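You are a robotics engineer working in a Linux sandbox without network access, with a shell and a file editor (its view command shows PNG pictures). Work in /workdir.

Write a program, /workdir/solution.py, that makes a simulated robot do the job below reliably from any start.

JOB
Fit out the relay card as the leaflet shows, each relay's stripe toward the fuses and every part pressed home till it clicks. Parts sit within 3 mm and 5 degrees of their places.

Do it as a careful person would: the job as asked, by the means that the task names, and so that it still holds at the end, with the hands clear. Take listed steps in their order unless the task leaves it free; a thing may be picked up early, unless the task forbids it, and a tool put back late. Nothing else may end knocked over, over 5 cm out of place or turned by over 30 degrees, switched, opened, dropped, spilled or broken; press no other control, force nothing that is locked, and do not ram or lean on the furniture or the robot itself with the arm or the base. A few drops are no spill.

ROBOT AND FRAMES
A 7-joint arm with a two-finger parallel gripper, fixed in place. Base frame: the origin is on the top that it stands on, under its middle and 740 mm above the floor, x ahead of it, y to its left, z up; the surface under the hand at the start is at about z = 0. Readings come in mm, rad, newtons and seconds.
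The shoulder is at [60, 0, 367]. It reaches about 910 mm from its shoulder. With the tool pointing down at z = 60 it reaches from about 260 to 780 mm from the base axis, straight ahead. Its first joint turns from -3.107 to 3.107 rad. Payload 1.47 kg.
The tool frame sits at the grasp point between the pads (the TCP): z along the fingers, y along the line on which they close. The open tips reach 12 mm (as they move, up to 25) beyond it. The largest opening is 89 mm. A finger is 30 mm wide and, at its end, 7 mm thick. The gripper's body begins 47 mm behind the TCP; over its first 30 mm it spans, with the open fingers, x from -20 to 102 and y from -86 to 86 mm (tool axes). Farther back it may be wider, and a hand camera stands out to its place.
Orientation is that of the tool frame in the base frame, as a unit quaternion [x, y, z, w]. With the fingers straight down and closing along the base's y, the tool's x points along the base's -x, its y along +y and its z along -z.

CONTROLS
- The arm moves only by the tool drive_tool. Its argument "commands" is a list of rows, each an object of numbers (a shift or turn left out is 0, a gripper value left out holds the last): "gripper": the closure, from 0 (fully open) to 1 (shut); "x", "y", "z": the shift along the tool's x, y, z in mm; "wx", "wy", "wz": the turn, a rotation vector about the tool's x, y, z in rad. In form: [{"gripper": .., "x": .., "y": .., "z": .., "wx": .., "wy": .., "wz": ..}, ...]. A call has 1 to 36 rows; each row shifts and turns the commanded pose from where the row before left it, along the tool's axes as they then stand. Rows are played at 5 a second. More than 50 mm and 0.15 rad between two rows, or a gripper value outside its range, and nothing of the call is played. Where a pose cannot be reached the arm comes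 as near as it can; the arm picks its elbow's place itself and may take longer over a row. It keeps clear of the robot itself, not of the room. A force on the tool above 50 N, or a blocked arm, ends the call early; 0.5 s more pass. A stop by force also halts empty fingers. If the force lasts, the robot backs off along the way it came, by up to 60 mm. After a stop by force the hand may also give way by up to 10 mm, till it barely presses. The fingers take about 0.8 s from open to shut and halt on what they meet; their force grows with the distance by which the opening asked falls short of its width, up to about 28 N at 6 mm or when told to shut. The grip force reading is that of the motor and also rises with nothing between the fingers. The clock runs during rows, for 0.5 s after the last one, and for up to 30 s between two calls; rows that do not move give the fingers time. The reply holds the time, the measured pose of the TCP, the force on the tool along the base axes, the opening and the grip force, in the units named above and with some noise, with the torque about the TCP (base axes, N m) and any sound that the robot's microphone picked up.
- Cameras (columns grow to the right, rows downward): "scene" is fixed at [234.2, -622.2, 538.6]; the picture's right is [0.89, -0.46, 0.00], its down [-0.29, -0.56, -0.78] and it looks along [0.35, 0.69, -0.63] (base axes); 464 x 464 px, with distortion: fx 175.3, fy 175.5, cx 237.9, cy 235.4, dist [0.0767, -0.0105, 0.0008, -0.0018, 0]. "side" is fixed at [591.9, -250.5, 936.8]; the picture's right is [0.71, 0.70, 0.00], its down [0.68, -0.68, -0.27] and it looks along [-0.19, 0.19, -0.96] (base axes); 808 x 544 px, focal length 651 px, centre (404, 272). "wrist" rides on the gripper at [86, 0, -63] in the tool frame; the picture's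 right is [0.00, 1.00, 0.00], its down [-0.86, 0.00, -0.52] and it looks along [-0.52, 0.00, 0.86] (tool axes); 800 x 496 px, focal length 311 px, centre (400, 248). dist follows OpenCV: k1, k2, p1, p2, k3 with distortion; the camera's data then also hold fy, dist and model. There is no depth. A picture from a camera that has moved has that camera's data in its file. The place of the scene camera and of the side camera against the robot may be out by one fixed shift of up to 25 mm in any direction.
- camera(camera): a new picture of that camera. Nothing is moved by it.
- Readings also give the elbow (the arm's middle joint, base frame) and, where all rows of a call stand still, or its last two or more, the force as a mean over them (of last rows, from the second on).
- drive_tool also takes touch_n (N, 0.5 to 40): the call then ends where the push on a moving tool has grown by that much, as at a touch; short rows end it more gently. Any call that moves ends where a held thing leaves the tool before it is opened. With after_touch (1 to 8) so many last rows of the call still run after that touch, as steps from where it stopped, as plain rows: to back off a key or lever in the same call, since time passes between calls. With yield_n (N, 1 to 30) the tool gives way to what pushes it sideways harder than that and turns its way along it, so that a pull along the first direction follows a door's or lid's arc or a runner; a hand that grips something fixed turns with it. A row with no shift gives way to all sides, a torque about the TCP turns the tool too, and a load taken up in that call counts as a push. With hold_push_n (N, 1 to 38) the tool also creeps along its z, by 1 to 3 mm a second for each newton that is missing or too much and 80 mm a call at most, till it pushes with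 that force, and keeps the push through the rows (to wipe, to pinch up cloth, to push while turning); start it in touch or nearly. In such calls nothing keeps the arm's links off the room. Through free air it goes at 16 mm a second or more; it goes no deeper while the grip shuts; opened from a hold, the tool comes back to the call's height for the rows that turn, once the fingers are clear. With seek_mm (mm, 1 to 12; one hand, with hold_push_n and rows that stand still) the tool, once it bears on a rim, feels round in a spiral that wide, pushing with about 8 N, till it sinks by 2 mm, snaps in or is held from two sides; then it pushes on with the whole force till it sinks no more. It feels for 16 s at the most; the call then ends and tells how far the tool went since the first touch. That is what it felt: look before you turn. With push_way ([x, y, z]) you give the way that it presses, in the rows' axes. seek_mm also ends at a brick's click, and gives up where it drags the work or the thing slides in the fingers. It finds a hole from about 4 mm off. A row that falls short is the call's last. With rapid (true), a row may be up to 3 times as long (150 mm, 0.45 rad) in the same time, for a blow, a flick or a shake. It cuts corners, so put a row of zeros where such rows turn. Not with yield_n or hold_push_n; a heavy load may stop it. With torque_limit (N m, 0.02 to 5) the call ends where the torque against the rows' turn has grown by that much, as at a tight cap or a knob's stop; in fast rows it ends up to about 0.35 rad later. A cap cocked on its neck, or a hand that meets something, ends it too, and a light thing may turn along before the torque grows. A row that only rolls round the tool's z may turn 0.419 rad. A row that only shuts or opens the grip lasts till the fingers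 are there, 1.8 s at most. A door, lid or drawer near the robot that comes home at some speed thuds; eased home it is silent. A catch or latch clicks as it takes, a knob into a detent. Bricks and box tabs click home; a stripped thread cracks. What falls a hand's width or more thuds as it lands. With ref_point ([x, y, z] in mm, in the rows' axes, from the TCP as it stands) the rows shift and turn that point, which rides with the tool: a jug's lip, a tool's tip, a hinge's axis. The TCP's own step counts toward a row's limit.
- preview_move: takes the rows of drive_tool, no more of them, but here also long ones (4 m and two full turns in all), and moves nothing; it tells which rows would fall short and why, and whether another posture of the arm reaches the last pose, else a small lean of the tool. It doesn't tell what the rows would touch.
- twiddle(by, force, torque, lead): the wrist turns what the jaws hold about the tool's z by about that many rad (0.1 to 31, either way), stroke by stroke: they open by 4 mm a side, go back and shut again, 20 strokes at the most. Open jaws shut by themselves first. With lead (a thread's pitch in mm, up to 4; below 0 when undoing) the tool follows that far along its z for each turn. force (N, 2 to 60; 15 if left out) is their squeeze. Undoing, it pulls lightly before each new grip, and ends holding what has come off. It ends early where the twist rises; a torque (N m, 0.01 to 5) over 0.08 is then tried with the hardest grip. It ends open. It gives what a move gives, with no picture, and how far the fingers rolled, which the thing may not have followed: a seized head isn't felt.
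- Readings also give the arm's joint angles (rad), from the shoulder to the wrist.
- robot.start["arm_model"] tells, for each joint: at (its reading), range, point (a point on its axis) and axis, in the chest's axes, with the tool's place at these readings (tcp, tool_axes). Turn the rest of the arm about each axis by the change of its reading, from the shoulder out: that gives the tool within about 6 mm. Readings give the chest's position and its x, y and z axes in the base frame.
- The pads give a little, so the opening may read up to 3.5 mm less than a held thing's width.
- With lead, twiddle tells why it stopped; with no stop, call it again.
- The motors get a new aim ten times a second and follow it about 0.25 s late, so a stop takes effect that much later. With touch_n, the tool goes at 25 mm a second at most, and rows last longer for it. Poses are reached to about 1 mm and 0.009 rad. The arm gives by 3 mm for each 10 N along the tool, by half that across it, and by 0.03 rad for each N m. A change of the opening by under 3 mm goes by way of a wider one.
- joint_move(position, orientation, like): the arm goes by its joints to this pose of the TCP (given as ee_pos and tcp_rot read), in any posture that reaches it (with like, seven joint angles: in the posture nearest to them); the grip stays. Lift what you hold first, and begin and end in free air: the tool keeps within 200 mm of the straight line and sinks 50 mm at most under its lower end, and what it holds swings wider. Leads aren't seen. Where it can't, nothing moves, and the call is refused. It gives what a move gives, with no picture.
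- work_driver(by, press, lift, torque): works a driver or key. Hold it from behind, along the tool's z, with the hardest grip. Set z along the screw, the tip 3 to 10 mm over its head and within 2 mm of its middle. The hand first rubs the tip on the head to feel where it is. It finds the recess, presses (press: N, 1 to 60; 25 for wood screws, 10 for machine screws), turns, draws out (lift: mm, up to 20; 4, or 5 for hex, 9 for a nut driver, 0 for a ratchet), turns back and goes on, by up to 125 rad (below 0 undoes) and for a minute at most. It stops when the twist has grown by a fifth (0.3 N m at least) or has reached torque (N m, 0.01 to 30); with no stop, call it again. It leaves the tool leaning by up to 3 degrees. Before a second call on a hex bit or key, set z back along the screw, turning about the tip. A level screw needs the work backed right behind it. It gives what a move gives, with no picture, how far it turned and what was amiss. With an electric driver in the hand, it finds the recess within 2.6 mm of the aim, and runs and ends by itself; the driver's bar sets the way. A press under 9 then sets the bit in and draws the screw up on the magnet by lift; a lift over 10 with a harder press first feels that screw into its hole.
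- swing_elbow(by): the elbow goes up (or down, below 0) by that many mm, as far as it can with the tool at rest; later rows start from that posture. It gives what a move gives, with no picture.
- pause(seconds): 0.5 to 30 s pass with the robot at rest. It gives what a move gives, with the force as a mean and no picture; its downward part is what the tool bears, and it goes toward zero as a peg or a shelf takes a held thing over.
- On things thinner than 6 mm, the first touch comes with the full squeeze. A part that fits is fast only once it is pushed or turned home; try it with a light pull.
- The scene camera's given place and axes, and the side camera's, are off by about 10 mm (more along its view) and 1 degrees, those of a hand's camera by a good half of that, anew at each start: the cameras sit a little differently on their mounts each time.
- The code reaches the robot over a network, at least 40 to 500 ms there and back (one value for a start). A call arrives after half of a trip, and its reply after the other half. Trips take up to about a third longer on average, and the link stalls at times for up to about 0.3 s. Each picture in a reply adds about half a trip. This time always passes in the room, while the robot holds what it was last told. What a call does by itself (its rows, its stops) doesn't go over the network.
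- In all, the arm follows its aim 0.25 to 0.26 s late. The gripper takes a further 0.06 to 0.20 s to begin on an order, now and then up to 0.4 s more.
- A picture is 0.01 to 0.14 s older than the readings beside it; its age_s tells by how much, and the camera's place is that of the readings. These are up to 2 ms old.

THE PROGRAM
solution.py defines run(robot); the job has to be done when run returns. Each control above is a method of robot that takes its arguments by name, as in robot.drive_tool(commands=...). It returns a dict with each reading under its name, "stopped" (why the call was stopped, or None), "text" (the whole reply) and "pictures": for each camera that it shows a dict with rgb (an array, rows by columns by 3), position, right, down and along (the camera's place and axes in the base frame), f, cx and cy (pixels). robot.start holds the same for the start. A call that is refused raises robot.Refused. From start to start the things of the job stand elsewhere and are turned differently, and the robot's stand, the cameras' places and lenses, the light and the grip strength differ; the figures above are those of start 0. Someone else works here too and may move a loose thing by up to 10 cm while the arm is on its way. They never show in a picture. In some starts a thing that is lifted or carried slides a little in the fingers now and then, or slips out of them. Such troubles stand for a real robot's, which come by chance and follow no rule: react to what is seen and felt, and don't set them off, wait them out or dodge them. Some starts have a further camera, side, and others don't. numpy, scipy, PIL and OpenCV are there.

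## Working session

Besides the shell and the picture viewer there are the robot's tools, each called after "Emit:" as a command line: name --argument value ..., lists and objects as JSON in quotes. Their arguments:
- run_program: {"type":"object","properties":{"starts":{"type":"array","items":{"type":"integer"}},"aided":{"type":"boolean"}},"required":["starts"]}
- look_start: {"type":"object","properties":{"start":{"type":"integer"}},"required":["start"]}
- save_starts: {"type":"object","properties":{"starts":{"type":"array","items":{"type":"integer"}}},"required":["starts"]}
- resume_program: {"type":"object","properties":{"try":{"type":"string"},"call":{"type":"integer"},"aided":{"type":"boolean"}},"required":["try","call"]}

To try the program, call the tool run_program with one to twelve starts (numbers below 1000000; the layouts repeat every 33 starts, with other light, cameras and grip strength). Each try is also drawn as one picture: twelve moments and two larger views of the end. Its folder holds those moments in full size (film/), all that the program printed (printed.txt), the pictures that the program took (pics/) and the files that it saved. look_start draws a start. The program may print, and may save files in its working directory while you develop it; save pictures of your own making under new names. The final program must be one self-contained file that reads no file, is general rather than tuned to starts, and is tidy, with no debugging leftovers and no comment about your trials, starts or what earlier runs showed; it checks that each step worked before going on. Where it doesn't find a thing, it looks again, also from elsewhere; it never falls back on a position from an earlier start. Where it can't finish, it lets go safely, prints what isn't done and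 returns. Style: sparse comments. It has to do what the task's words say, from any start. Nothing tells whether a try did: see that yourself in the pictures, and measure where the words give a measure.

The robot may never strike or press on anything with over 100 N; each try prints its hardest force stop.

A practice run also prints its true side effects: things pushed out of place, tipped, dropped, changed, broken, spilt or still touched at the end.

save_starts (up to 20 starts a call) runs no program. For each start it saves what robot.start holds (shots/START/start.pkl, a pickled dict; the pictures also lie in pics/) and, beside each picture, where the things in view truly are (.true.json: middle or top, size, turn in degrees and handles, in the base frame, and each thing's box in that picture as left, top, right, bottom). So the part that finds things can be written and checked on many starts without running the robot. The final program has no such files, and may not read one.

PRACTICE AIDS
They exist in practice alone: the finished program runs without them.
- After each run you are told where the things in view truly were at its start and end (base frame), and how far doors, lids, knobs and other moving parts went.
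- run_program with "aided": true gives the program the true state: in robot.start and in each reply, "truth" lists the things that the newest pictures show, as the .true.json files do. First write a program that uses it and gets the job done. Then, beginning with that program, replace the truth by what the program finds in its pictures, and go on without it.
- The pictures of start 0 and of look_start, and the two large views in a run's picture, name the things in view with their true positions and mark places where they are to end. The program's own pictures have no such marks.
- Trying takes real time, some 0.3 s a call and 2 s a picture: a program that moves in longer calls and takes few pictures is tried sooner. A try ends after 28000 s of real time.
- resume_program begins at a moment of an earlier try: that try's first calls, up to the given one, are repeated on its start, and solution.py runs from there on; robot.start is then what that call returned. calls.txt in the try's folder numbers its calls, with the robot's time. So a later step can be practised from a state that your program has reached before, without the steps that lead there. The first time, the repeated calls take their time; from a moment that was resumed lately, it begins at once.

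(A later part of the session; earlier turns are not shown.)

View /workdir/dev/a.jpg

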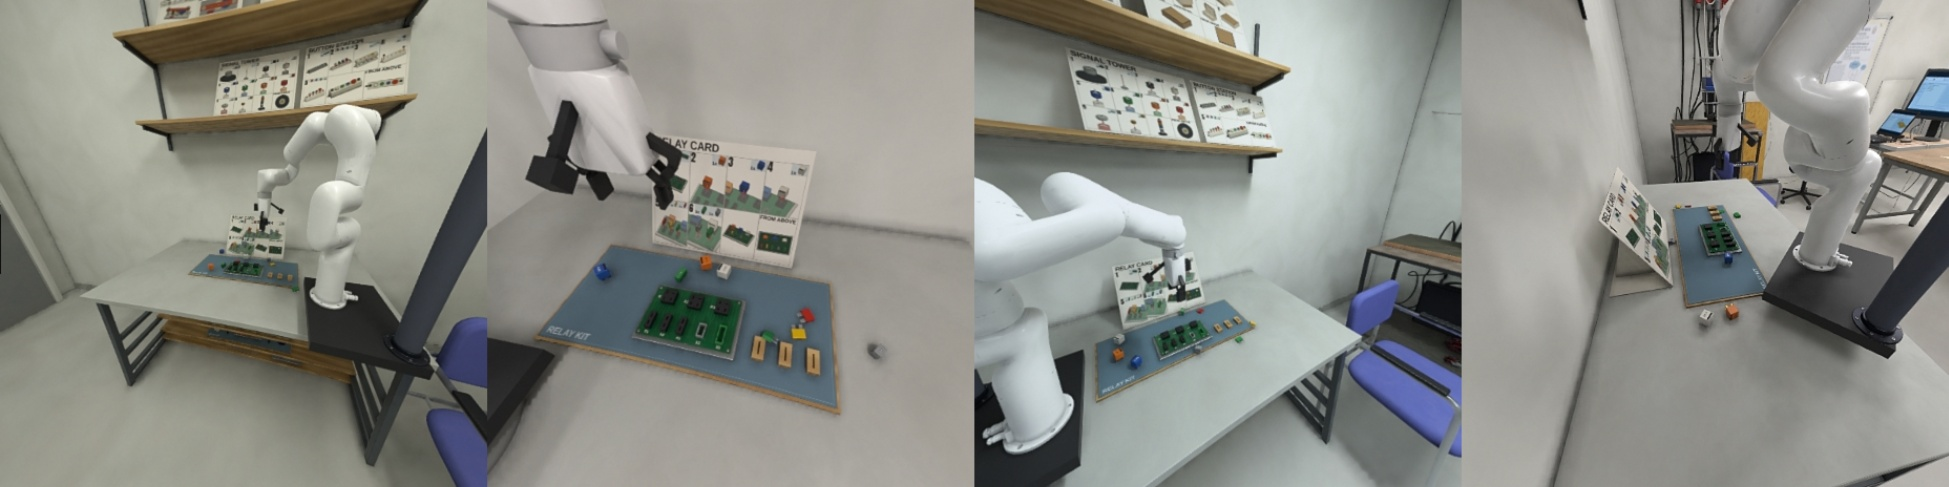

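Emit:
run_program --starts '[4,30,21,27]' --aided true

```text
start 4: the program ran to its end; ended at 10 s after 7 calls; force stops 0; side effects: none; picture: runs/010_start4/film.png
truly, at the start (base frame, mm): orange relay middle [670.0, -234.0, 27.0], turned -144.0 degrees; blue relay middle [713.0, -498.0, 14.0], turned 173.0 degrees; white relay middle [502.0, -422.0, 27.0], turned 30.0 degrees; red fuse middle [545.0, -365.0, 14.0], turned -101.0 degrees; yellow fuse middle [318.0, -385.0, 14.0], turned 151.0 degrees; green fuse middle [169.0, -151.0, 7.0], turned -79.0 degrees; short terminal block middle [343.0, -425.0, 22.0], turned 115.0 degrees; long terminal block middle [610.0, -286.0, 22.0], turned -11.0 degrees; relay card middle [470.0, -275.0, 25.0], turned -180.0 degrees; relay kit board middle [470.0, -310.0, 12.0], turned -180.0 degrees; relay card leaflet middle [462.0, -576.0, 133.0], turned 180.0 degrees
truly, at the end (base frame, mm): orange relay middle [670.0, -234.0, 27.0], turned -144.0 degrees; blue relay middle [713.0, -498.0, 14.0], turned 173.0 degrees; white relay middle [502.0, -422.0, 27.0], turned 30.0 degrees; red fuse middle [545.0, -365.0, 14.0], turned -101.0 degrees; yellow fuse middle [318.0, -385.0, 14.0], turned 151.0 degrees; green fuse middle [169.0, -151.0, 7.0], turned -79.0 degrees; short terminal block middle [343.0, -425.0, 22.0], turned 115.0 degrees; long terminal block middle [610.0, -286.0, 22.0], turned -11.0 degrees; relay card middle [470.0, -275.0, 25.0], turned -180.0 degrees; relay kit board middle [470.0, -310.0, 12.0], turned -180.0 degrees
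T0 1797880972.6998513
drive_tool 0.9s [] 1.0 [366.1, -334.1, 329.4] [0.1, 0.1, 0.3] 88.8 None
joint_move 3.3s [] 5.6 [470.4, -241.6, 391.7] [0.0, 0.3, 0.1] 88.8 None
   jerr [-0.34  0.09  0.14] [-0.02 -0.02 -0.13] [-0.11 -0.1   0.01  2.29 -1.27  1.26 -1.02] [-0.1  -0.    0.1   0.    0.01 -0.01 -0.01]
pause 1.3s [] 6.6 [470.4, -241.7, 391.7] [0.3, 0.4, 0.3] 88.8 None
camera 1.2s ['wrist'] None None None None None
joint_move 1.2s [] 8.4 [320.2, -241.8, 391.3] [0.3, 1.0, 0.0] 88.8 None
   jerr [-0.05 -0.11  0.49] [ 0.07 -0.02  0.01] [-0.16 -0.67  0.01  2.77 -1.27  1.24 -1.12] [-0. -0.  0.  0. -0. -0. -0.]
pause 0.8s [] 9.4 [320.6, -241.7, 391.5] [0.0, 0.9, 0.1] 88.8 None
camera 1.2s ['wrist'] None None None None None
T1 1797880982.768654

start 30: the program ran to its end; ended at 33 s after 20 calls; force stops 0; side effects: none; picture: runs/010_start30/film.png
truly, at the start (base frame, mm): orange relay middle [205.0, 256.0, 14.0], turned 148.0 degrees; blue relay middle [318.0, 71.0, 27.0], turned -57.0 degrees; white relay middle [249.0, 319.0, 18.0], turned -85.0 degrees; red fuse middle [724.0, -217.0, 8.0], turned 135.0 degrees; yellow fuse middle [773.0, -184.0, 5.0], turned -18.0 degrees; green fuse middle [546.0, -253.0, 14.0], turned 131.0 degrees; short terminal block middle [580.0, 80.0, 8.0], turned 40.0 degrees; long terminal block middle [461.0, -272.0, 8.0], turned -127.0 degrees; relay card middle [428.0, -39.0, 25.0], turned -45.0 degrees; relay kit board middle [453.0, -14.0, 12.0], turned -45.0 degrees; relay card leaflet middle [631.0, 189.0, 133.0], turned -45.0 degrees
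truly, at the end (base frame, mm): orange relay middle [205.0, 256.0, 14.0], turned 148.0 degrees; blue relay middle [318.0, 71.0, 27.0], turned -57.0 degrees; white relay middle [249.0, 319.0, 18.0], turned -85.0 degrees; red fuse middle [724.0, -217.0, 8.0], turned 135.0 degrees; yellow fuse middle [773.0, -184.0, 5.0], turned -18.0 degrees; green fuse middle [546.0, -253.0, 14.0], turned 131.0 degrees; short terminal block middle [580.0, 80.0, 8.0], turned 40.0 degrees; long terminal block middle [461.0, -272.0, 8.0], turned -127.0 degrees; relay card middle [428.0, -39.0, 25.0], turned -45.0 degrees; relay kit board middle [452.0, -14.0, 12.0], turned -45.0 degrees
 much as was asked; the commanded pose now lies on the row's line, as far along as the tool got"}
drive_tool 2.9s [] 22.0 [607.6, -267.0, 41.8] [1.3, -0.7, -0.3] 0.0 stopped in row 16: the force on the tool changed by as much as was asked; the commanded pose now lies on the row's line, as far along as the tool got
DEPTH 5 [  6.22 -34.22  -5.6 ] stopped in row 16: the force on the tool changed by as much as was asked; the commanded pose now lies on the row's line, as far along as the tool got
drive_tool 0.9s [] 22.9 [617.0, -275.8, 40.3] [-1.1, -1.0, 0.2] 0.0 None
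   EXTRA {'stopped in row 9': "the force on the tool changed by as much as was asked; the commanded pose now lies on the row's line, as far along as the tool got"}
drive_tool 2.4s [] 25.3 [612.7, -270.8, 39.1] [-0.8, -0.7, 0.9] 0.0 stopped in row 9: the force on the tool changed by as much as was asked; the commanded pose now lies on the row's line, as far along as the tool got
DEPTH 8 [ 12.51 -33.3   -8.3 ] stopped in row 9: the force on the tool changed by as much as was asked; the commanded pose now lies on the row's line, as far along as the tool got
drive_tool 0.8s [] 26.1 [616.9, -276.3, 36.4] [0.2, -0.8, -0.8] 0.0 None
   EXTRA {'stopped in row 11': "the force on the tool changed by as much as was asked; the commanded pose now lies on the row's line, as far along as the tool got"}
drive_tool 1.9s [] 28.9 [611.8, -272.1, 36.6] [-0.3, 0.1, -0.3] 0.0 stopped in row 11: the force on the tool changed by as much as was asked; the commanded pose now lies on the row's line, as far along as the tool got
DEPTH 11 [ 12.79 -34.86 -10.8 ] stopped in row 11: the force on the tool changed by as much as was asked; the commanded pose now lies on the row's line, as far along as the tool got
drive_tool 1.6s [] 29.7 [617.5, -276.1, 33.8] [-0.5, 0.3, 0.5] 0.0 None
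   EXTRA {'stopped in row 10': "the force on the tool changed by as much as was asked; the commanded pose now lies on the row's line, as far along as the tool got"}
drive_tool 2.2s [] 32.4 [613.2, -270.8, 34.3] [-0.7, -0.2, 0.0] 0.0 stopped in row 10: the force on the tool changed by as much as was asked; the commanded pose now lies on the row's line, as far along as the tool got
DEPTH 13 [ 12.86 -32.95 -13.1 ] stopped in row 10: the force on the tool changed by as much as was asked; the commanded pose now lies on the row's line, as far along as the tool got
drive_tool 1.3s [] 33.4 [610.8, -270.0, 98.6] [-0.6, 0.3, -0.2] 0.0 None
T1 1797881002.942438

start 21: the program ran to its end; ended at 10 s after 7 calls; force stops 0; side effects: none; picture: runs/010_start21/film.png
truly, at the start (base frame, mm): orange relay middle [236.0, 206.0, 27.0], turned 106.0 degrees; blue relay middle [288.0, 133.0, 27.0], turned -145.0 degrees; white relay middle [248.0, 290.0, 27.0], turned -52.0 degrees; red fuse middle [624.0, 312.0, 14.0], turned -46.0 degrees; yellow fuse middle [807.0, 96.0, 11.0], turned 180.0 degrees; green fuse middle [693.0, 41.0, 5.0], turned -27.0 degrees; short terminal block middle [510.0, 71.0, 22.0], turned 49.0 degrees; long terminal block middle [541.0, 340.0, 22.0], turned 163.0 degrees; relay card middle [480.0, 175.0, 25.0], turned 0.0 degrees; relay kit board middle [480.0, 210.0, 12.0], turned 0.0 degrees; relay card leaflet middle [480.0, 475.0, 133.0], turned 0.0 degrees
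truly, at the end (base frame, mm): orange relay middle [236.0, 206.0, 27.0], turned 106.0 degrees; blue relay middle [288.0, 133.0, 27.0], turned -145.0 degrees; white relay middle [248.0, 290.0, 27.0], turned -52.0 degrees; red fuse middle [624.0, 312.0, 14.0], turned -46.0 degrees; yellow fuse middle [807.0, 96.0, 11.0], turned 180.0 degrees; green fuse middle [693.0, 41.0, 5.0], turned -27.0 degrees; short terminal block middle [510.0, 71.0, 22.0], turned 49.0 degrees; long terminal block middle [541.0, 340.0, 22.0], turned 163.0 degrees; relay card middle [480.0, 175.0, 25.0], turned 0.0 degrees; relay kit board middle [480.0, 210.0, 12.0], turned 0.0 degrees
T0 1797880973.3599625
drive_tool 0.8s [] 1.0 [448.9, 111.6, 329.2] [-0.3, 0.1, 0.5] 88.7 None
joint_move 2.1s [] 5.7 [479.8, 141.0, 391.3] [0.2, -0.2, 0.0] 88.7 None
   jerr [ 0.27 -0.11 -0.24] [-0.2   0.12  0.18] [-0.17 -0.05 -0.02  2.22  1.13  1.48  0.95] [ 0.07  0.   -0.07 -0.   -0.01 -0.    0.01]
pause 1.4s [] 6.8 [479.7, 141.1, 391.4] [0.1, 0.5, 0.5] 88.7 None
camera 1.3s ['wrist'] None None None None None
joint_move 1.4s [] 8.5 [629.7, 141.1, 390.7] [0.3, -0.2, 0.0] 88.7 None
   jerr [ 0.78 -0.01  0.09] [-0.43  0.12  0.14] [-0.14  0.42 -0.    1.63  1.14  1.5   1.08] [-0.01  0.01  0.01 -0.01 -0.01  0.    0.01]
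pause 0.6s [] 9.6 [629.6, 141.1, 391.2] [0.6, 0.4, 0.0] 88.7 None
camera 1.3s ['wrist'] None None None None None
T1 1797880982.2731073

start 27: the program ran to its end; ended at 8 s after 7 calls; force stops 0; side effects: none; picture: runs/010_start27/film.png
truly, at the start (base frame, mm): orange relay middle [384.0, -68.0, 27.0], turned -174.0 degrees; blue relay middle [387.0, -119.0, 27.0], turned 128.0 degrees; white relay middle [434.0, 52.0, 27.0], turned -11.0 degrees; red fuse middle [303.0, -577.0, 5.0], turned -111.0 degrees; yellow fuse middle [370.0, -338.0, 14.0], turned -146.0 degrees; green fuse middle [180.0, -401.0, 14.0], turned -12.0 degrees; short terminal block middle [247.0, -630.0, 13.0], turned 26.0 degrees; long terminal block middle [401.0, -549.0, 22.0], turned -147.0 degrees; relay card middle [275.0, -230.0, 25.0], turned -90.0 degrees; relay kit board middle [310.0, -230.0, 12.0], turned -90.0 degrees; relay card leaflet middle [572.0, -163.0, 133.0], turned -91.0 degrees
truly, at the end (base frame, mm): orange relay middle [384.0, -68.0, 27.0], turned -174.0 degrees; blue relay middle [387.0, -119.0, 27.0], turned 128.0 degrees; white relay middle [434.0, 52.0, 27.0], turned -11.0 degrees; red fuse middle [303.0, -577.0, 5.0], turned -111.0 degrees; yellow fuse middle [370.0, -338.0, 14.0], turned -146.0 degrees; green fuse middle [180.0, -401.0, 14.0], turned -12.0 degrees; short terminal block middle [247.0, -630.0, 13.0], turned 26.0 degrees; long terminal block middle [401.0, -549.0, 22.0], turned -147.0 degrees; relay card middle [275.0, -230.0, 25.0], turned -90.0 degrees; relay kit board middle [310.0, -230.0, 12.0], turned -90.0 degrees
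T0 1797880970.91191
drive_tool 0.7s [] 1.0 [358.2, -324.6, 329.9] [-0.5, 0.1, -0.4] 88.9 None
joint_move 1.6s [] 3.3 [241.5, -229.7, 391.0] [-0.2, -0.1, -0.2] 88.9 None
   jerr [ 0.34 -0.01  0.33] [-0.08  0.05  0.14] [-1.69 -0.81 -0.05  2.85  1.1   1.5   1.09] [ 0.05 -0.   -0.04  0.   -0.02 -0.03  0.02]
pause 0.8s [] 4.4 [241.3, -230.1, 391.3] [-0.4, 0.3, -1.0] 88.9 None
camera 1.5s ['wrist'] None None None None None
joint_move 1.3s [] 6.4 [241.8, -379.9, 391.3] [-0.1, -0.7, 0.0] 88.9 None
   jerr [-0.05 -0.21  0.49] [-0.23  0.05  0.11] [-1.65 -0.2  -0.01  2.39  1.18  1.4   0.97] [ 0.06  0.   -0.06 -0.   -0.01 -0.01  0.  ]
pause 1.0s [] 7.5 [241.8, -379.7, 391.3] [0.1, -0.9, -0.6] 88.9 None
camera 1.2s ['wrist'] None None None None None
T1 1797880979.1092324
```

```bash
cd /workdir; ls; ls dev runs; cat dev/base0.py
```

```text
dev
pics
runs
shots
solution.py
start0
dev:
a.jpg
b.jpg
base0.py
card.py
fit0.py
kin0.py
m1.py
m2.py
m3.py
m4.py
m5.py
m_side_0.jpg
m_side_1.jpg
m_side_2.jpg
m_wrist_0.jpg
m_wrist_1.jpg
m_wrist_2.jpg
x1.pkl
x2.pkl
x3.pkl
x4.pkl

runs:
002_start1
004_start0
005_start0
007_start0
008_start0
009_start0
010_start21
010_start27
010_start30
010_start4
import numpy as np, pickle, time, cv2
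from scipy.spatial.transform import Rotation as Rot
np.set_printoptions(precision=2,suppress=True,linewidth=200)
def T_(R,p):
    T=np.eye(4);T[:3,:3]=R;T[:3,3]=p;return T
def unit(v):
    v=np.asarray(v,float);return v/np.linalg.norm(v)
CAM=T_(np.array([[0,1,0],[-.8555,0,-.5178],[-.5178,0,.8555]]).T,[86,0,-63])
KN=['stopped', 'text', 'time_s', 'ee_pos', 'tcp_rot', 'contact_force', 'mean force', 'wrist_torque', 'finger_gap', 'grasp_force', 'joint angles', 'elbow', "joints allow a turn about the tool's z of", 'chest position', 'chest axes', 'pictures','taken','truth']
class Arm:
    def __init__(s,robot):
        s.r=robot;s.last=robot.start;s.log=[];s.cmd=s.T
    @property
    def T(s): return T_(Rot.from_quat(s.last['tcp_rot']).as_matrix(),s.last['ee_pos'])
    def call(s,name,**k):
        t=time.time();r=getattr(s.r,name)(**k)
        if 'ee_pos' in r: s.last=r
        ex={k:v for k,v in r.items() if k not in KN}
        if ex: print('   EXTRA',ex)
        print(name,'%.1fs'%(time.time()-t),list(r.get('pictures',{})),r.get('time_s'),r.get('ee_pos'),r.get('contact_force'),r.get('finger_gap'),r.get('stopped'))
        return r
    def go(s,G,step=45,rs=.14,grip=None,**k):
        T=s.cmd;n=int(max(1,np.ceil(np.linalg.norm(G[:3,3]-T[:3,3])/step),np.ceil(Rot.from_matrix(T[:3,:3].T@G[:3,:3]).magnitude()/rs)))
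        w=Rot.from_matrix(T[:3,:3].T@G[:3,:3]).as_rotvec()/n;d=(G[:3,3]-T[:3,3])/n
        rows=[];R=T[:3,:3]
        for i in range(n):
            l=R.T@d;rows.append(dict(x=l[0],y=l[1],z=l[2],wx=w[0],wy=w[1],wz=w[2]));R=R@Rot.from_rotvec(w).as_matrix()
        rows=[{a:float(b) for a,b in r.items()} for r in rows]
        if grip is not None: rows[0]['gripper']=grip
        rows+=[dict(x=0.)]*k.pop('still',0);n=len(rows)
        for i in range(0,n,36): r=s.call('drive_tool',commands=rows[i:i+36],**k)
        s.cmd=s.T if r['stopped'] else G.copy()
        return r
    def snap(s,tag):
        r=s.call('camera',camera='wrist')
        s.log.append(dict(tag=tag,r={k:v for k,v in r.items()},last=s.last))
        return r
    def save(s): pickle.dump(s.log,open('log.pkl','wb'))
def look(p,az,el,d):
    # camera at distance d from p; az: heading of the picture's down; el: lean from vertical toward heading
    h=np.array([np.cos(az),np.sin(az),0]);z=np.array([0,0,1.])
    a=h*np.sin(el)-z*np.cos(el);dn=h*np.cos(el)+z*np.sin(el)
    C=T_(np.array([np.cross(dn,a),dn,a]).T,np.asarray(p,float)-a*d)
    G=C@np.linalg.inv(CAM);G[:3,:3]=Rot.from_matrix(G[:3,:3]).as_matrix();return G
def down(p,az,tilt=0):
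    h=np.array([np.cos(az),np.sin(az),0]);z=np.array([0,0,1.])
    a=h*np.sin(tilt)-z*np.cos(tilt);x=h*np.cos(tilt)+z*np.sin(tilt)
    return T_(np.array([x,np.cross(a,x),a]).T,p)
def sh(G,x=0,y=0,z=0):
    G=G.copy();G[:3,3]+=[x,y,z];return G
def pose(x,y,z,yaw): return T_(Rot.from_euler('z',yaw,degrees=True).as_matrix(),[x,y,z])
```

```bash
cd /workdir; cat dev/kin0.py; cat dev/fit0.py; cat dev/card.py
```

```text
class Kin:
    def __init__(s, start):
        m = start['arm_model']
        A = np.array(start['chest axes'], float).T
        o = np.array(start['chest position'], float)
        s.at = np.array(m['at']); s.lo, s.hi = np.array(m['range']).T
        s.pt = np.array(m['point']) @ A.T + o
        s.ax = np.array([unit(a) for a in np.array(m['axis']) @ A.T])
        s.tool = T_(Rot.from_matrix(A @ np.array(m['tool_axes']).T).as_matrix(), A @ np.array(m['tcp']) + o)
        s.K = np.array([np.cross(np.eye(3), a) for a in s.ax])
    def fk(s, q):
        d = q - s.at; n = len(q)
        R = np.tile(np.eye(3), (n, 1, 1)); t = np.zeros((n, 3))
        P = np.empty((n, 8, 3)); A = np.empty((n, 7, 3))
        for j in range(7):
            P[:, j] = R @ s.pt[j] + t; A[:, j] = R @ s.ax[j]
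            R = R @ (np.eye(3) + np.sin(d[:, j, None, None]) * s.K[j] + (1 - np.cos(d[:, j, None, None])) * (s.K[j] @ s.K[j]))
            t = P[:, j] - R @ s.pt[j]
        P[:, 7] = R @ s.tool[:3, 3] + t
        return R @ s.tool[:3, :3], P, A
    def ik(s, G, q, iters=40, margin=.15, pull=.15):
        q = q.copy(); lo, hi = s.lo + margin, s.hi - margin
        for it in range(iters):
            R, P, A = s.fk(q)
            e = np.hstack([(G[:, :3, 3] - P[:, 7]) / 300, Rot.from_matrix(G[:, :3, :3] @ R.transpose(0, 2, 1)).as_rotvec()])
            if it == iters - 1: break
            J = np.concatenate([np.cross(A, P[:, 7:] - P[:, :7]) / 300, A], 2).transpose(0, 2, 1)
            g = np.zeros_like(q)
            if it < iters - 8:
                g[:, 2] = -pull * q[:, 2]
                g += .3 * (np.clip(q, lo + .3, hi - .3) - q)
            dq = g + (J.transpose(0, 2, 1) @ np.linalg.solve(J @ J.transpose(0, 2, 1) + 2e-3 * np.eye(6), (e - (J @ g[..., None])[..., 0])[..., None]))[..., 0]
            q = np.clip(q + dq / np.maximum(1, np.abs(dq).max(1, keepdims=True) / .5), lo, hi)
        return q, np.linalg.norm(e, axis=1) < .004
    def solve(s, G, qnow):
        az = np.arctan2(G[1, 3], G[0, 3] - 60)
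        seeds = np.array([[az, .3, 0, 2., a, b, c] for a in (0, -1.5, 1.5) for b in (1., -.5) for c in (-2.2, 0, 2.2)] + [qnow])
        q, ok = s.ik(np.tile(G, (len(seeds), 1, 1)), seeds)
        c = np.abs(q[:, 2]) * 2 + np.abs(q[:, 4]) * .7 + .15 * np.abs(q - qnow).sum(1) + 100 * ~ok
        i = c.argmin()
        return q[i] if ok[i] else None
def jmove(a, kin, G):
    q = kin.solve(G, np.array(a.last['joint angles']))
    if q is None: print('no ik'); return False
    try:
        a.call('joint_move', position=[float(v) for v in G[:3, 3]], orientation=[float(v) for v in Rot.from_matrix(G[:3, :3]).as_quat()], like=[float(v) for v in q])
    except a.r.Refused as e:
        print('refused', e, q); return False
    a.cmd=G.copy();E = np.linalg.inv(G) @ a.T
    print('   jerr', E[:3, 3], np.degrees(Rot.from_matrix(E[:3, :3]).as_rotvec()), q, np.array(a.last['joint angles']) - q)
    return True
def up(a, h):
    G = a.cmd.copy(); G[2, 3] = max(G[2, 3], h); return G
import numpy as np, pickle, cv2
from scipy.spatial.transform import Rotation as Rot
from scipy.optimize import least_squares
np.set_printoptions(precision=2,suppress=True,linewidth=200)
def T_(R,p):
    T=np.eye(4);T[:3,:3]=R;T[:3,3]=p;return T
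def ex(v): return T_(Rot.from_rotvec(v[3:6]).as_matrix(),v[:3])
def ap(T,P): return P@T[:3,:3].T+T[:3,3]
inv=np.linalg.inv
class V:
    def __init__(s,l):
        p=l['r']['pictures']['wrist'];s.rgb=p['rgb'];s.im=cv2.GaussianBlur(p['rgb'].astype(np.float32),(0,0),.6);s.f=p['f'];s.c=np.array([p['cx'],p['cy']])-.5
        s.C=T_(Rot.from_matrix(np.array([p['right'],p['down'],p['along']]).T).as_matrix(),p['position']);s.tag=l['tag'];s.last=l['last']
        s.T=T_(Rot.from_quat(s.last['tcp_rot']).as_matrix(),s.last['ee_pos'])
        s.C0=s.C.copy();s.C[:3,3]=s.T[:3,3]+s.C[:3,:3]@(Rot.from_euler('xyz',[-31.15,0,90],degrees=True).as_matrix().T@[86,0,-63])
        m=np.zeros(s.rgb.shape[:2],np.uint8)
        pts=np.array([[245,308],[280,308],[296,375],[255,496],[90,496]]);cv2.fillPoly(m,[pts,np.c_[812-pts[:,0],pts[:,1]]],1);s.mask=m
    def pr(s,P,D):
        Q=ap(inv(s.cam(D)),P);u=Q[:,:2]/Q[:,2:];r=(u*u).sum(1)[:,None];k=D[1];return u*(1+k[1]/100*np.minimum(r,3))*s.f*(1+k[0]/100)+s.c+k[2:4]
    def cam(s,D):
        C=s.C.copy();C[:3,:3]=Rot.from_rotvec(D[1][4:7]/100).as_matrix()@C[:3,:3];return C@D[0]
def edges(boxes,rects,step=3,ref=None):
    # returns points, tangents, two normals
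    P=[];Tn=[];N=[];k=0
    allb=[(b,None) for b in boxes]+list(rects)
    for bi,(b,nrm) in enumerate(allb):
        lo,hi=np.array(b[0::2],float),np.array(b[1::2],float)
        rb=b if ref is None else ref[bi]
        L=np.array(rb[1::2],float)-np.array(rb[0::2],float)
        for a in range(3):
            if L[a]<1.9: continue
            u,v=(a+1)%3,(a+2)%3;n=max(1,int(L[a]/step))
            t=(np.arange(n)+1)/(n+1)
            for su in ((0,1) if L[u]>0 else (0,)):
                for sv in ((0,1) if L[v]>0 else (0,)):
                    p=np.zeros((n,3));p[:,a]=lo[a]+t*(hi[a]-lo[a]);p[:,u]=(lo,hi)[su][u];p[:,v]=(lo,hi)[sv][v]
                    nn=np.zeros((2,3))
                    if nrm is None: nn[0,u]=2*su-1;nn[1,v]=2*sv-1
                    else: nn[:]=nrm
                    P.append(p);Tn.append(np.tile(np.eye(3)[a],(n,1)));N.append(np.tile(nn,(n,1,1)))
    return np.vstack(P),np.vstack(Tn),np.vstack(N)
def visible(P,N,eye,boxes):
    d=eye-P;ok=((N*d[:,None]).sum(2).max(1)/np.linalg.norm(d,axis=1))>.1
    B=np.array(boxes,float);lo=B[:,0::2]+.15;hi=B[:,1::2]-.15
    t0=(lo[None]-P[:,None])/d[:,None];t1=(hi[None]-P[:,None])/d[:,None]
    a=np.minimum(t0,t1).max(2);b=np.maximum(t0,t1).min(2)
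    return ok&~((a<b)&(b>0)&(a<1)).any(1)
def match(v,D,P,Tn,R,thr=4):
    u=v.pr(P,D);t=v.pr(P+Tn*.5,D)-u;t/=np.linalg.norm(t,axis=1)[:,None];n=np.c_[-t[:,1],t[:,0]]
    s=np.arange(-R-1,R+1.01,.5);acc=0
    for k in (-1.5,0,1.5):
        g=(u[:,None]+n[:,None]*s[None,:,None]+t[:,None]*k).astype(np.float32)
        acc=acc+cv2.remap(v.im,g[...,0],g[...,1],cv2.INTER_CUBIC)/3
    G=np.linalg.norm(acc[:,2:]-acc[:,:-2],axis=2);s=s[1:-1]
    pk=(G[:,1:-1]>=G[:,2:])&(G[:,1:-1]>G[:,:-2])
    sc=np.where(pk,np.minimum(G[:,1:-1],40)*np.exp(-.5*(s[1:-1]/(R*.7))**2),0);i=sc.argmax(1)+1;r=np.arange(len(P))
    a,b,c=G[r,i-1],G[r,i],G[r,i+1];off=s[i]+.5*np.clip(.5*(a-c)/(a-2*b+c-1e-6),-1,1)
    ui=np.clip(u.round().astype(int),0,[799,495])
    ok=(sc.max(1)>0)&(b>thr)&(u[:,0]>4)&(u[:,0]<795)&(u[:,1]>4)&(u[:,1]<491)&(v.mask[ui[:,1],ui[:,0]]==0)
    return ok,n,(u*n).sum(1)+off,np.minimum(b/15,1)
def fit(views,model,x0,free,Rs=(8,6,4,3,2,2,1.5),step=3):
    # model(x)-> D,T,boxes,rects
    x=dict(x0)
    for R in Rs:
        D,T,bx,rc=model(x);ref=list(bx)+[r[0] for r in rc];P,Tn,N=edges(bx,rc,step,ref);M=[]
        for v in views:
            Tv=T(v) if callable(T) else T
            vis=np.flatnonzero(visible(P,N,(inv(Tv)@v.cam(D))[:3,3],bx))
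            ok,n,d,w=match(v,D,ap(Tv,P[vis]),Tn[vis]@Tv[:3,:3].T,R);M.append((vis[ok],n[ok],d[ok],w[ok]))
        def res(z):
            y=dict(x);y.update(zip(free,z));D,T,bx,rc=model(y);P=edges(bx,rc,step,ref)[0]
            return np.concatenate([((v.pr(ap(T(v) if callable(T) else T,P[i]),D)*n).sum(1)-d)*w for v,(i,n,d,w) in zip(views,M)]+[(z-z0)*.02])
        z0=np.array([x[k] for k in free],float)
        r=least_squares(res,z0,loss='cauchy',f_scale=R/5,max_nfev=12);x.update(zip(free,r.x))
    print('n',len(r.fun),'mad',np.median(np.abs(r.fun)).round(3),{k:round(float(x[k]),2) for k in free})
    return x
def draw(v,D,T,bx,rc,z=2,step=1):
    P,Tn,N=edges(bx,rc,step);vis=visible(P,N,(inv(T)@v.cam(D))[:3,3],bx);u=v.pr(ap(T,P[vis]),D)
    im=cv2.resize(v.rgb[...,::-1],None,fx=z,fy=z,interpolation=cv2.INTER_CUBIC)
    im=(255*(im/255.)**.7).astype(np.uint8)
    for p in ((u+.5)*z-.5).round().astype(int):
        if 0<=p[0]<im.shape[1] and 0<=p[1]<im.shape[0]: im[p[1],p[0]]=(255,0,255)
    return im,(u+.5)*z
def ortho(v,D,T,x0,x1,y0,y1,z,s=4):
    X,Y=np.meshgrid(np.arange(x0,x1,1/s),np.arange(y1,y0,-1/s));u=v.pr(ap(T,np.c_[X.ravel(),Y.ravel(),X.ravel()*0+z]),D).astype(np.float32)
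    return cv2.remap(v.rgb[...,::-1].copy(),u[:,0].reshape(X.shape),u[:,1].reshape(X.shape),cv2.INTER_CUBIC)
def pose(x,y,z,yaw): return T_(Rot.from_euler('z',yaw,degrees=True).as_matrix(),[x,y,z])
def getD(x): return ex(np.array([x['d0'],x['d1'],x['d2'],x['d3']/100,x['d4']/100,x['d5']/100])),np.array([x.get(k,0.) for k in ('f','k1','cx','cy','b0','b1','b2')])
from fit0 import *
def cardmodel(x):
    g=x
    bx=[(-g['ax'],g['ax'],-g['ay'],g['ay'],9,g['h'])];rc=[((-g['px'],g['px'],-g['py'],g['py'],g['ph'],g['ph']),(0,0,1))]
    for k in (-1,0,1):
        cx=k*g['kx'];bx.append((cx-g['kw'],cx+g['kw'],g['ky']-g['kl'],g['ky']+g['kl'],g['ph'],g['kh']))
    for k in range(3):
        cx=g['fx']+k*g['fd'];bx.append((cx-g['fw'],cx+g['fw'],g['fy']-g['fl'],g['fy']+g['fl'],g['ph'],g['fh']))
    for n in '12':
        cx=g['x'+n];bx.append((cx-g['w'+n],cx+g['w'+n],g['y'+n]-g['l'+n],g['y'+n]+g['l'+n],g['ph'],g['h'+n]))
    return getD(x),pose(x['x'],x['y'],0,x['a']),bx,rc
```

```bash
cd /workdir; ls runs/005_start0 runs/005_start0/pics | head -80; ls shots/3 shots/3/pics; python -c "
import json;d=json.load(open('shots/3/pics/000_scene.true.json'));print(json.dumps(d)[:3000])"; cat solution.py | tail -40
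```

```text
runs/005_start0:
calls.txt
film
film.png
log.pkl
pics
printed.txt
solution.py

runs/005_start0/pics:
000_scene.json
000_scene.png
000_side.json
000_side.png
000_wrist.json
000_wrist.png
003_wrist.json
003_wrist.png
007_wrist.json
007_wrist.png
010_wrist.json
010_wrist.png
014_wrist.json
014_wrist.png
017_wrist.json
017_wrist.png
021_wrist.json
021_wrist.png
025_wrist.json
025_wrist.png
028_wrist.json
028_wrist.png
032_wrist.json
032_wrist.png
035_wrist.json
035_wrist.png
039_wrist.json
039_wrist.png
042_wrist.json
042_wrist.png
046_wrist.json
046_wrist.png
049_wrist.json
049_wrist.png
053_wrist.json
053_wrist.png
056_wrist.json
056_wrist.png
060_wrist.json
060_wrist.png
063_wrist.json
063_wrist.png
067_wrist.json
067_wrist.png
071_wrist.json
071_wrist.png
076_wrist.json
076_wrist.png
079_wrist.json
079_wrist.png
084_wrist.json
084_wrist.png
087_wrist.json
087_wrist.png
shots/3:
pics
start.pkl

shots/3/pics:
000_scene.json
000_scene.png
000_scene.true.json
000_side.json
000_side.png
000_side.true.json
000_wrist.json
000_wrist.png
000_wrist.true.json
{"time_s": 0.0, "things": [{"name": "orange relay", "centre": [420.0, -98.0, 14.0], "size": [28.0, 28.0, 36.0], "yaw": -155.0, "tilt": 90, "foot_top_z": [0.0, 28.0], "box": [265, 172, 276, 183]}, {"name": "blue relay", "centre": [388.0, -3.0, 27.0], "size": [28.0, 28.0, 36.0], "yaw": 12.0, "tilt": 0, "foot_top_z": [9.0, 45.0], "box": [249, 155, 258, 167]}, {"name": "white relay", "centre": [311.0, -448.0, 27.0], "size": [28.0, 28.0, 36.0], "yaw": 157.0, "tilt": 0, "foot_top_z": [9.0, 45.0], "box": [285, 252, 298, 266]}, {"name": "red fuse", "centre": [93.0, -457.0, 5.0], "size": [9.0, 29.0, 33.0], "yaw": 128.0, "tilt": 90, "foot_top_z": [0.0, 9.0], "box": [210, 285, 226, 300]}, {"name": "yellow fuse", "centre": [327.0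, -590.0, 14.0], "size": [9.0, 29.0, 33.0], "yaw": 106.0, "tilt": 90, "foot_top_z": [9.0, 18.0], "box": [316, 301, 334, 318]}, {"name": "green fuse", "centre": [147.0, -485.0, 14.0], "size": [9.0, 29.0, 33.0], "yaw": 42.0, "tilt": 90, "foot_top_z": [9.0, 18.0], "box": [233, 287, 249, 303]}, {"name": "short terminal block", "centre": [273.0, -687.0, 13.0], "size": [15.0, 24.0, 26.0], "yaw": -10.0, "tilt": 0, "foot_top_z": [0.0, 26.0], "box": [325, 355, 341, 373]}, {"name": "long terminal block", "centre": [231.0, -414.0, 22.0], "size": [15.0, 34.0, 26.0], "yaw": -88.0, "tilt": 0, "foot_top_z": [9.0, 35.0], "box": [253, 253, 267, 264]}, {"name": "relay card leaflet", "centre": [530.0, -323.0, 133.0], "size": [420.0, 193.0, 265.0], "yaw": -90.0, "tilt": 0, "foot_top_z": [0.0, 265.0], "box": [275, 114, 476, 277]}, {"name": "relay kit board", "centre": [260.0, -280.0, 12.0], "size": [640.0, 280.0, 23.0], "yaw": -90.0, "tilt": 0, "foot_top_z": [0.0, 23.0], "box": [192, 159, 353, 351]}, {"name": "relay card", "centre": [225.0, -280.0, 25.0], "size": [226.0, 136.0, 32.0], "yaw": -90.0, "tilt": 0, "foot_top_z": [9.0, 41.0], "box": [210, 197, 275, 263]}]}
            q = np.clip(q + dq / np.maximum(1, np.abs(dq).max(1, keepdims=True) / .5), lo, hi)
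        return q, np.linalg.norm(e, axis=1) < .004
    def solve(s, G, qnow):
        az = np.arctan2(G[1, 3], G[0, 3] - 60)
        seeds = np.array([[az, .3, 0, 2., a, b, c] for a in (0, -1.5, 1.5) for b in (1., -.5) for c in (-2.2, 0, 2.2)] + [qnow])
        q, ok = s.ik(np.tile(G, (len(seeds), 1, 1)), seeds)
        c = np.abs(q[:, 2]) * 2 + np.abs(q[:, 4]) * .7 + .15 * np.abs(q - qnow).sum(1) + 100 * ~ok
        i = c.argmin()
        return q[i] if ok[i] else None
def jmove(a, kin, G):
    q = kin.solve(G, np.array(a.last['joint angles']))
    if q is None: print('no ik'); return False
    try:
        a.call('joint_move', position=[float(v) for v in G[:3, 3]], orientation=[float(v) for v in Rot.from_matrix(G[:3, :3]).as_quat()], like=[float(v) for v in q])
    except a.r.Refused as e:
        print('refused', e, q); return False
    a.cmd=G.copy();E = np.linalg.inv(G) @ a.T
    print('   jerr', E[:3, 3], np.degrees(Rot.from_matrix(E[:3, :3]).as_rotvec()), q, np.array(a.last['joint angles']) - q)
    return True
def up(a, h):
    G = a.cmd.copy(); G[2, 3] = max(G[2, 3], h); return G
def run(robot):
    a=Arm(robot);kin=Kin(robot.start);t0=time.time();print('T0',t0)
    tr={t['name']:t for t in robot.start['truth']}
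    c=tr['relay card'];TC=pose(*c['centre'][:2],0,c['yaw']);az=np.radians(c['yaw'])
    W=lambda x,y,z:(TC@[x,y,z,1])[:3]
    a.go(up(a,330))
    for tag,p,azz,el,d in (('wall',W(0,350,400),az+1.57,1.7,480),('wall',W(150,350,400),az+1.57,1.7,480)):
        if jmove(a,kin,look(p,azz,el,d)): a.call('pause',seconds=.5);a.snap(tag)
    if c['yaw']==-45:
        A=az+np.pi/2
        jmove(a,kin,down(W(310,-34,150),A));a.go(down(W(310,-34,80),A),grip=1.)
        for depth in (2,5,8,11,13):
            a.go(down(W(302,-34,23+24.4-depth),A))
            d=a.cmd[:3,:3].T@TC[:3,:3]@[-1,0,0]
            r=a.call('drive_tool',commands=[dict(x=d[0],y=d[1],z=d[2])]*16,touch_n=2);a.cmd=a.T
            print('DEPTH',depth,(np.linalg.inv(TC)@a.T)[:3,3]-[282,0,47.4],r['stopped'])
        a.go(up(a,100))
    print('T1',time.time())
    a.save()
```

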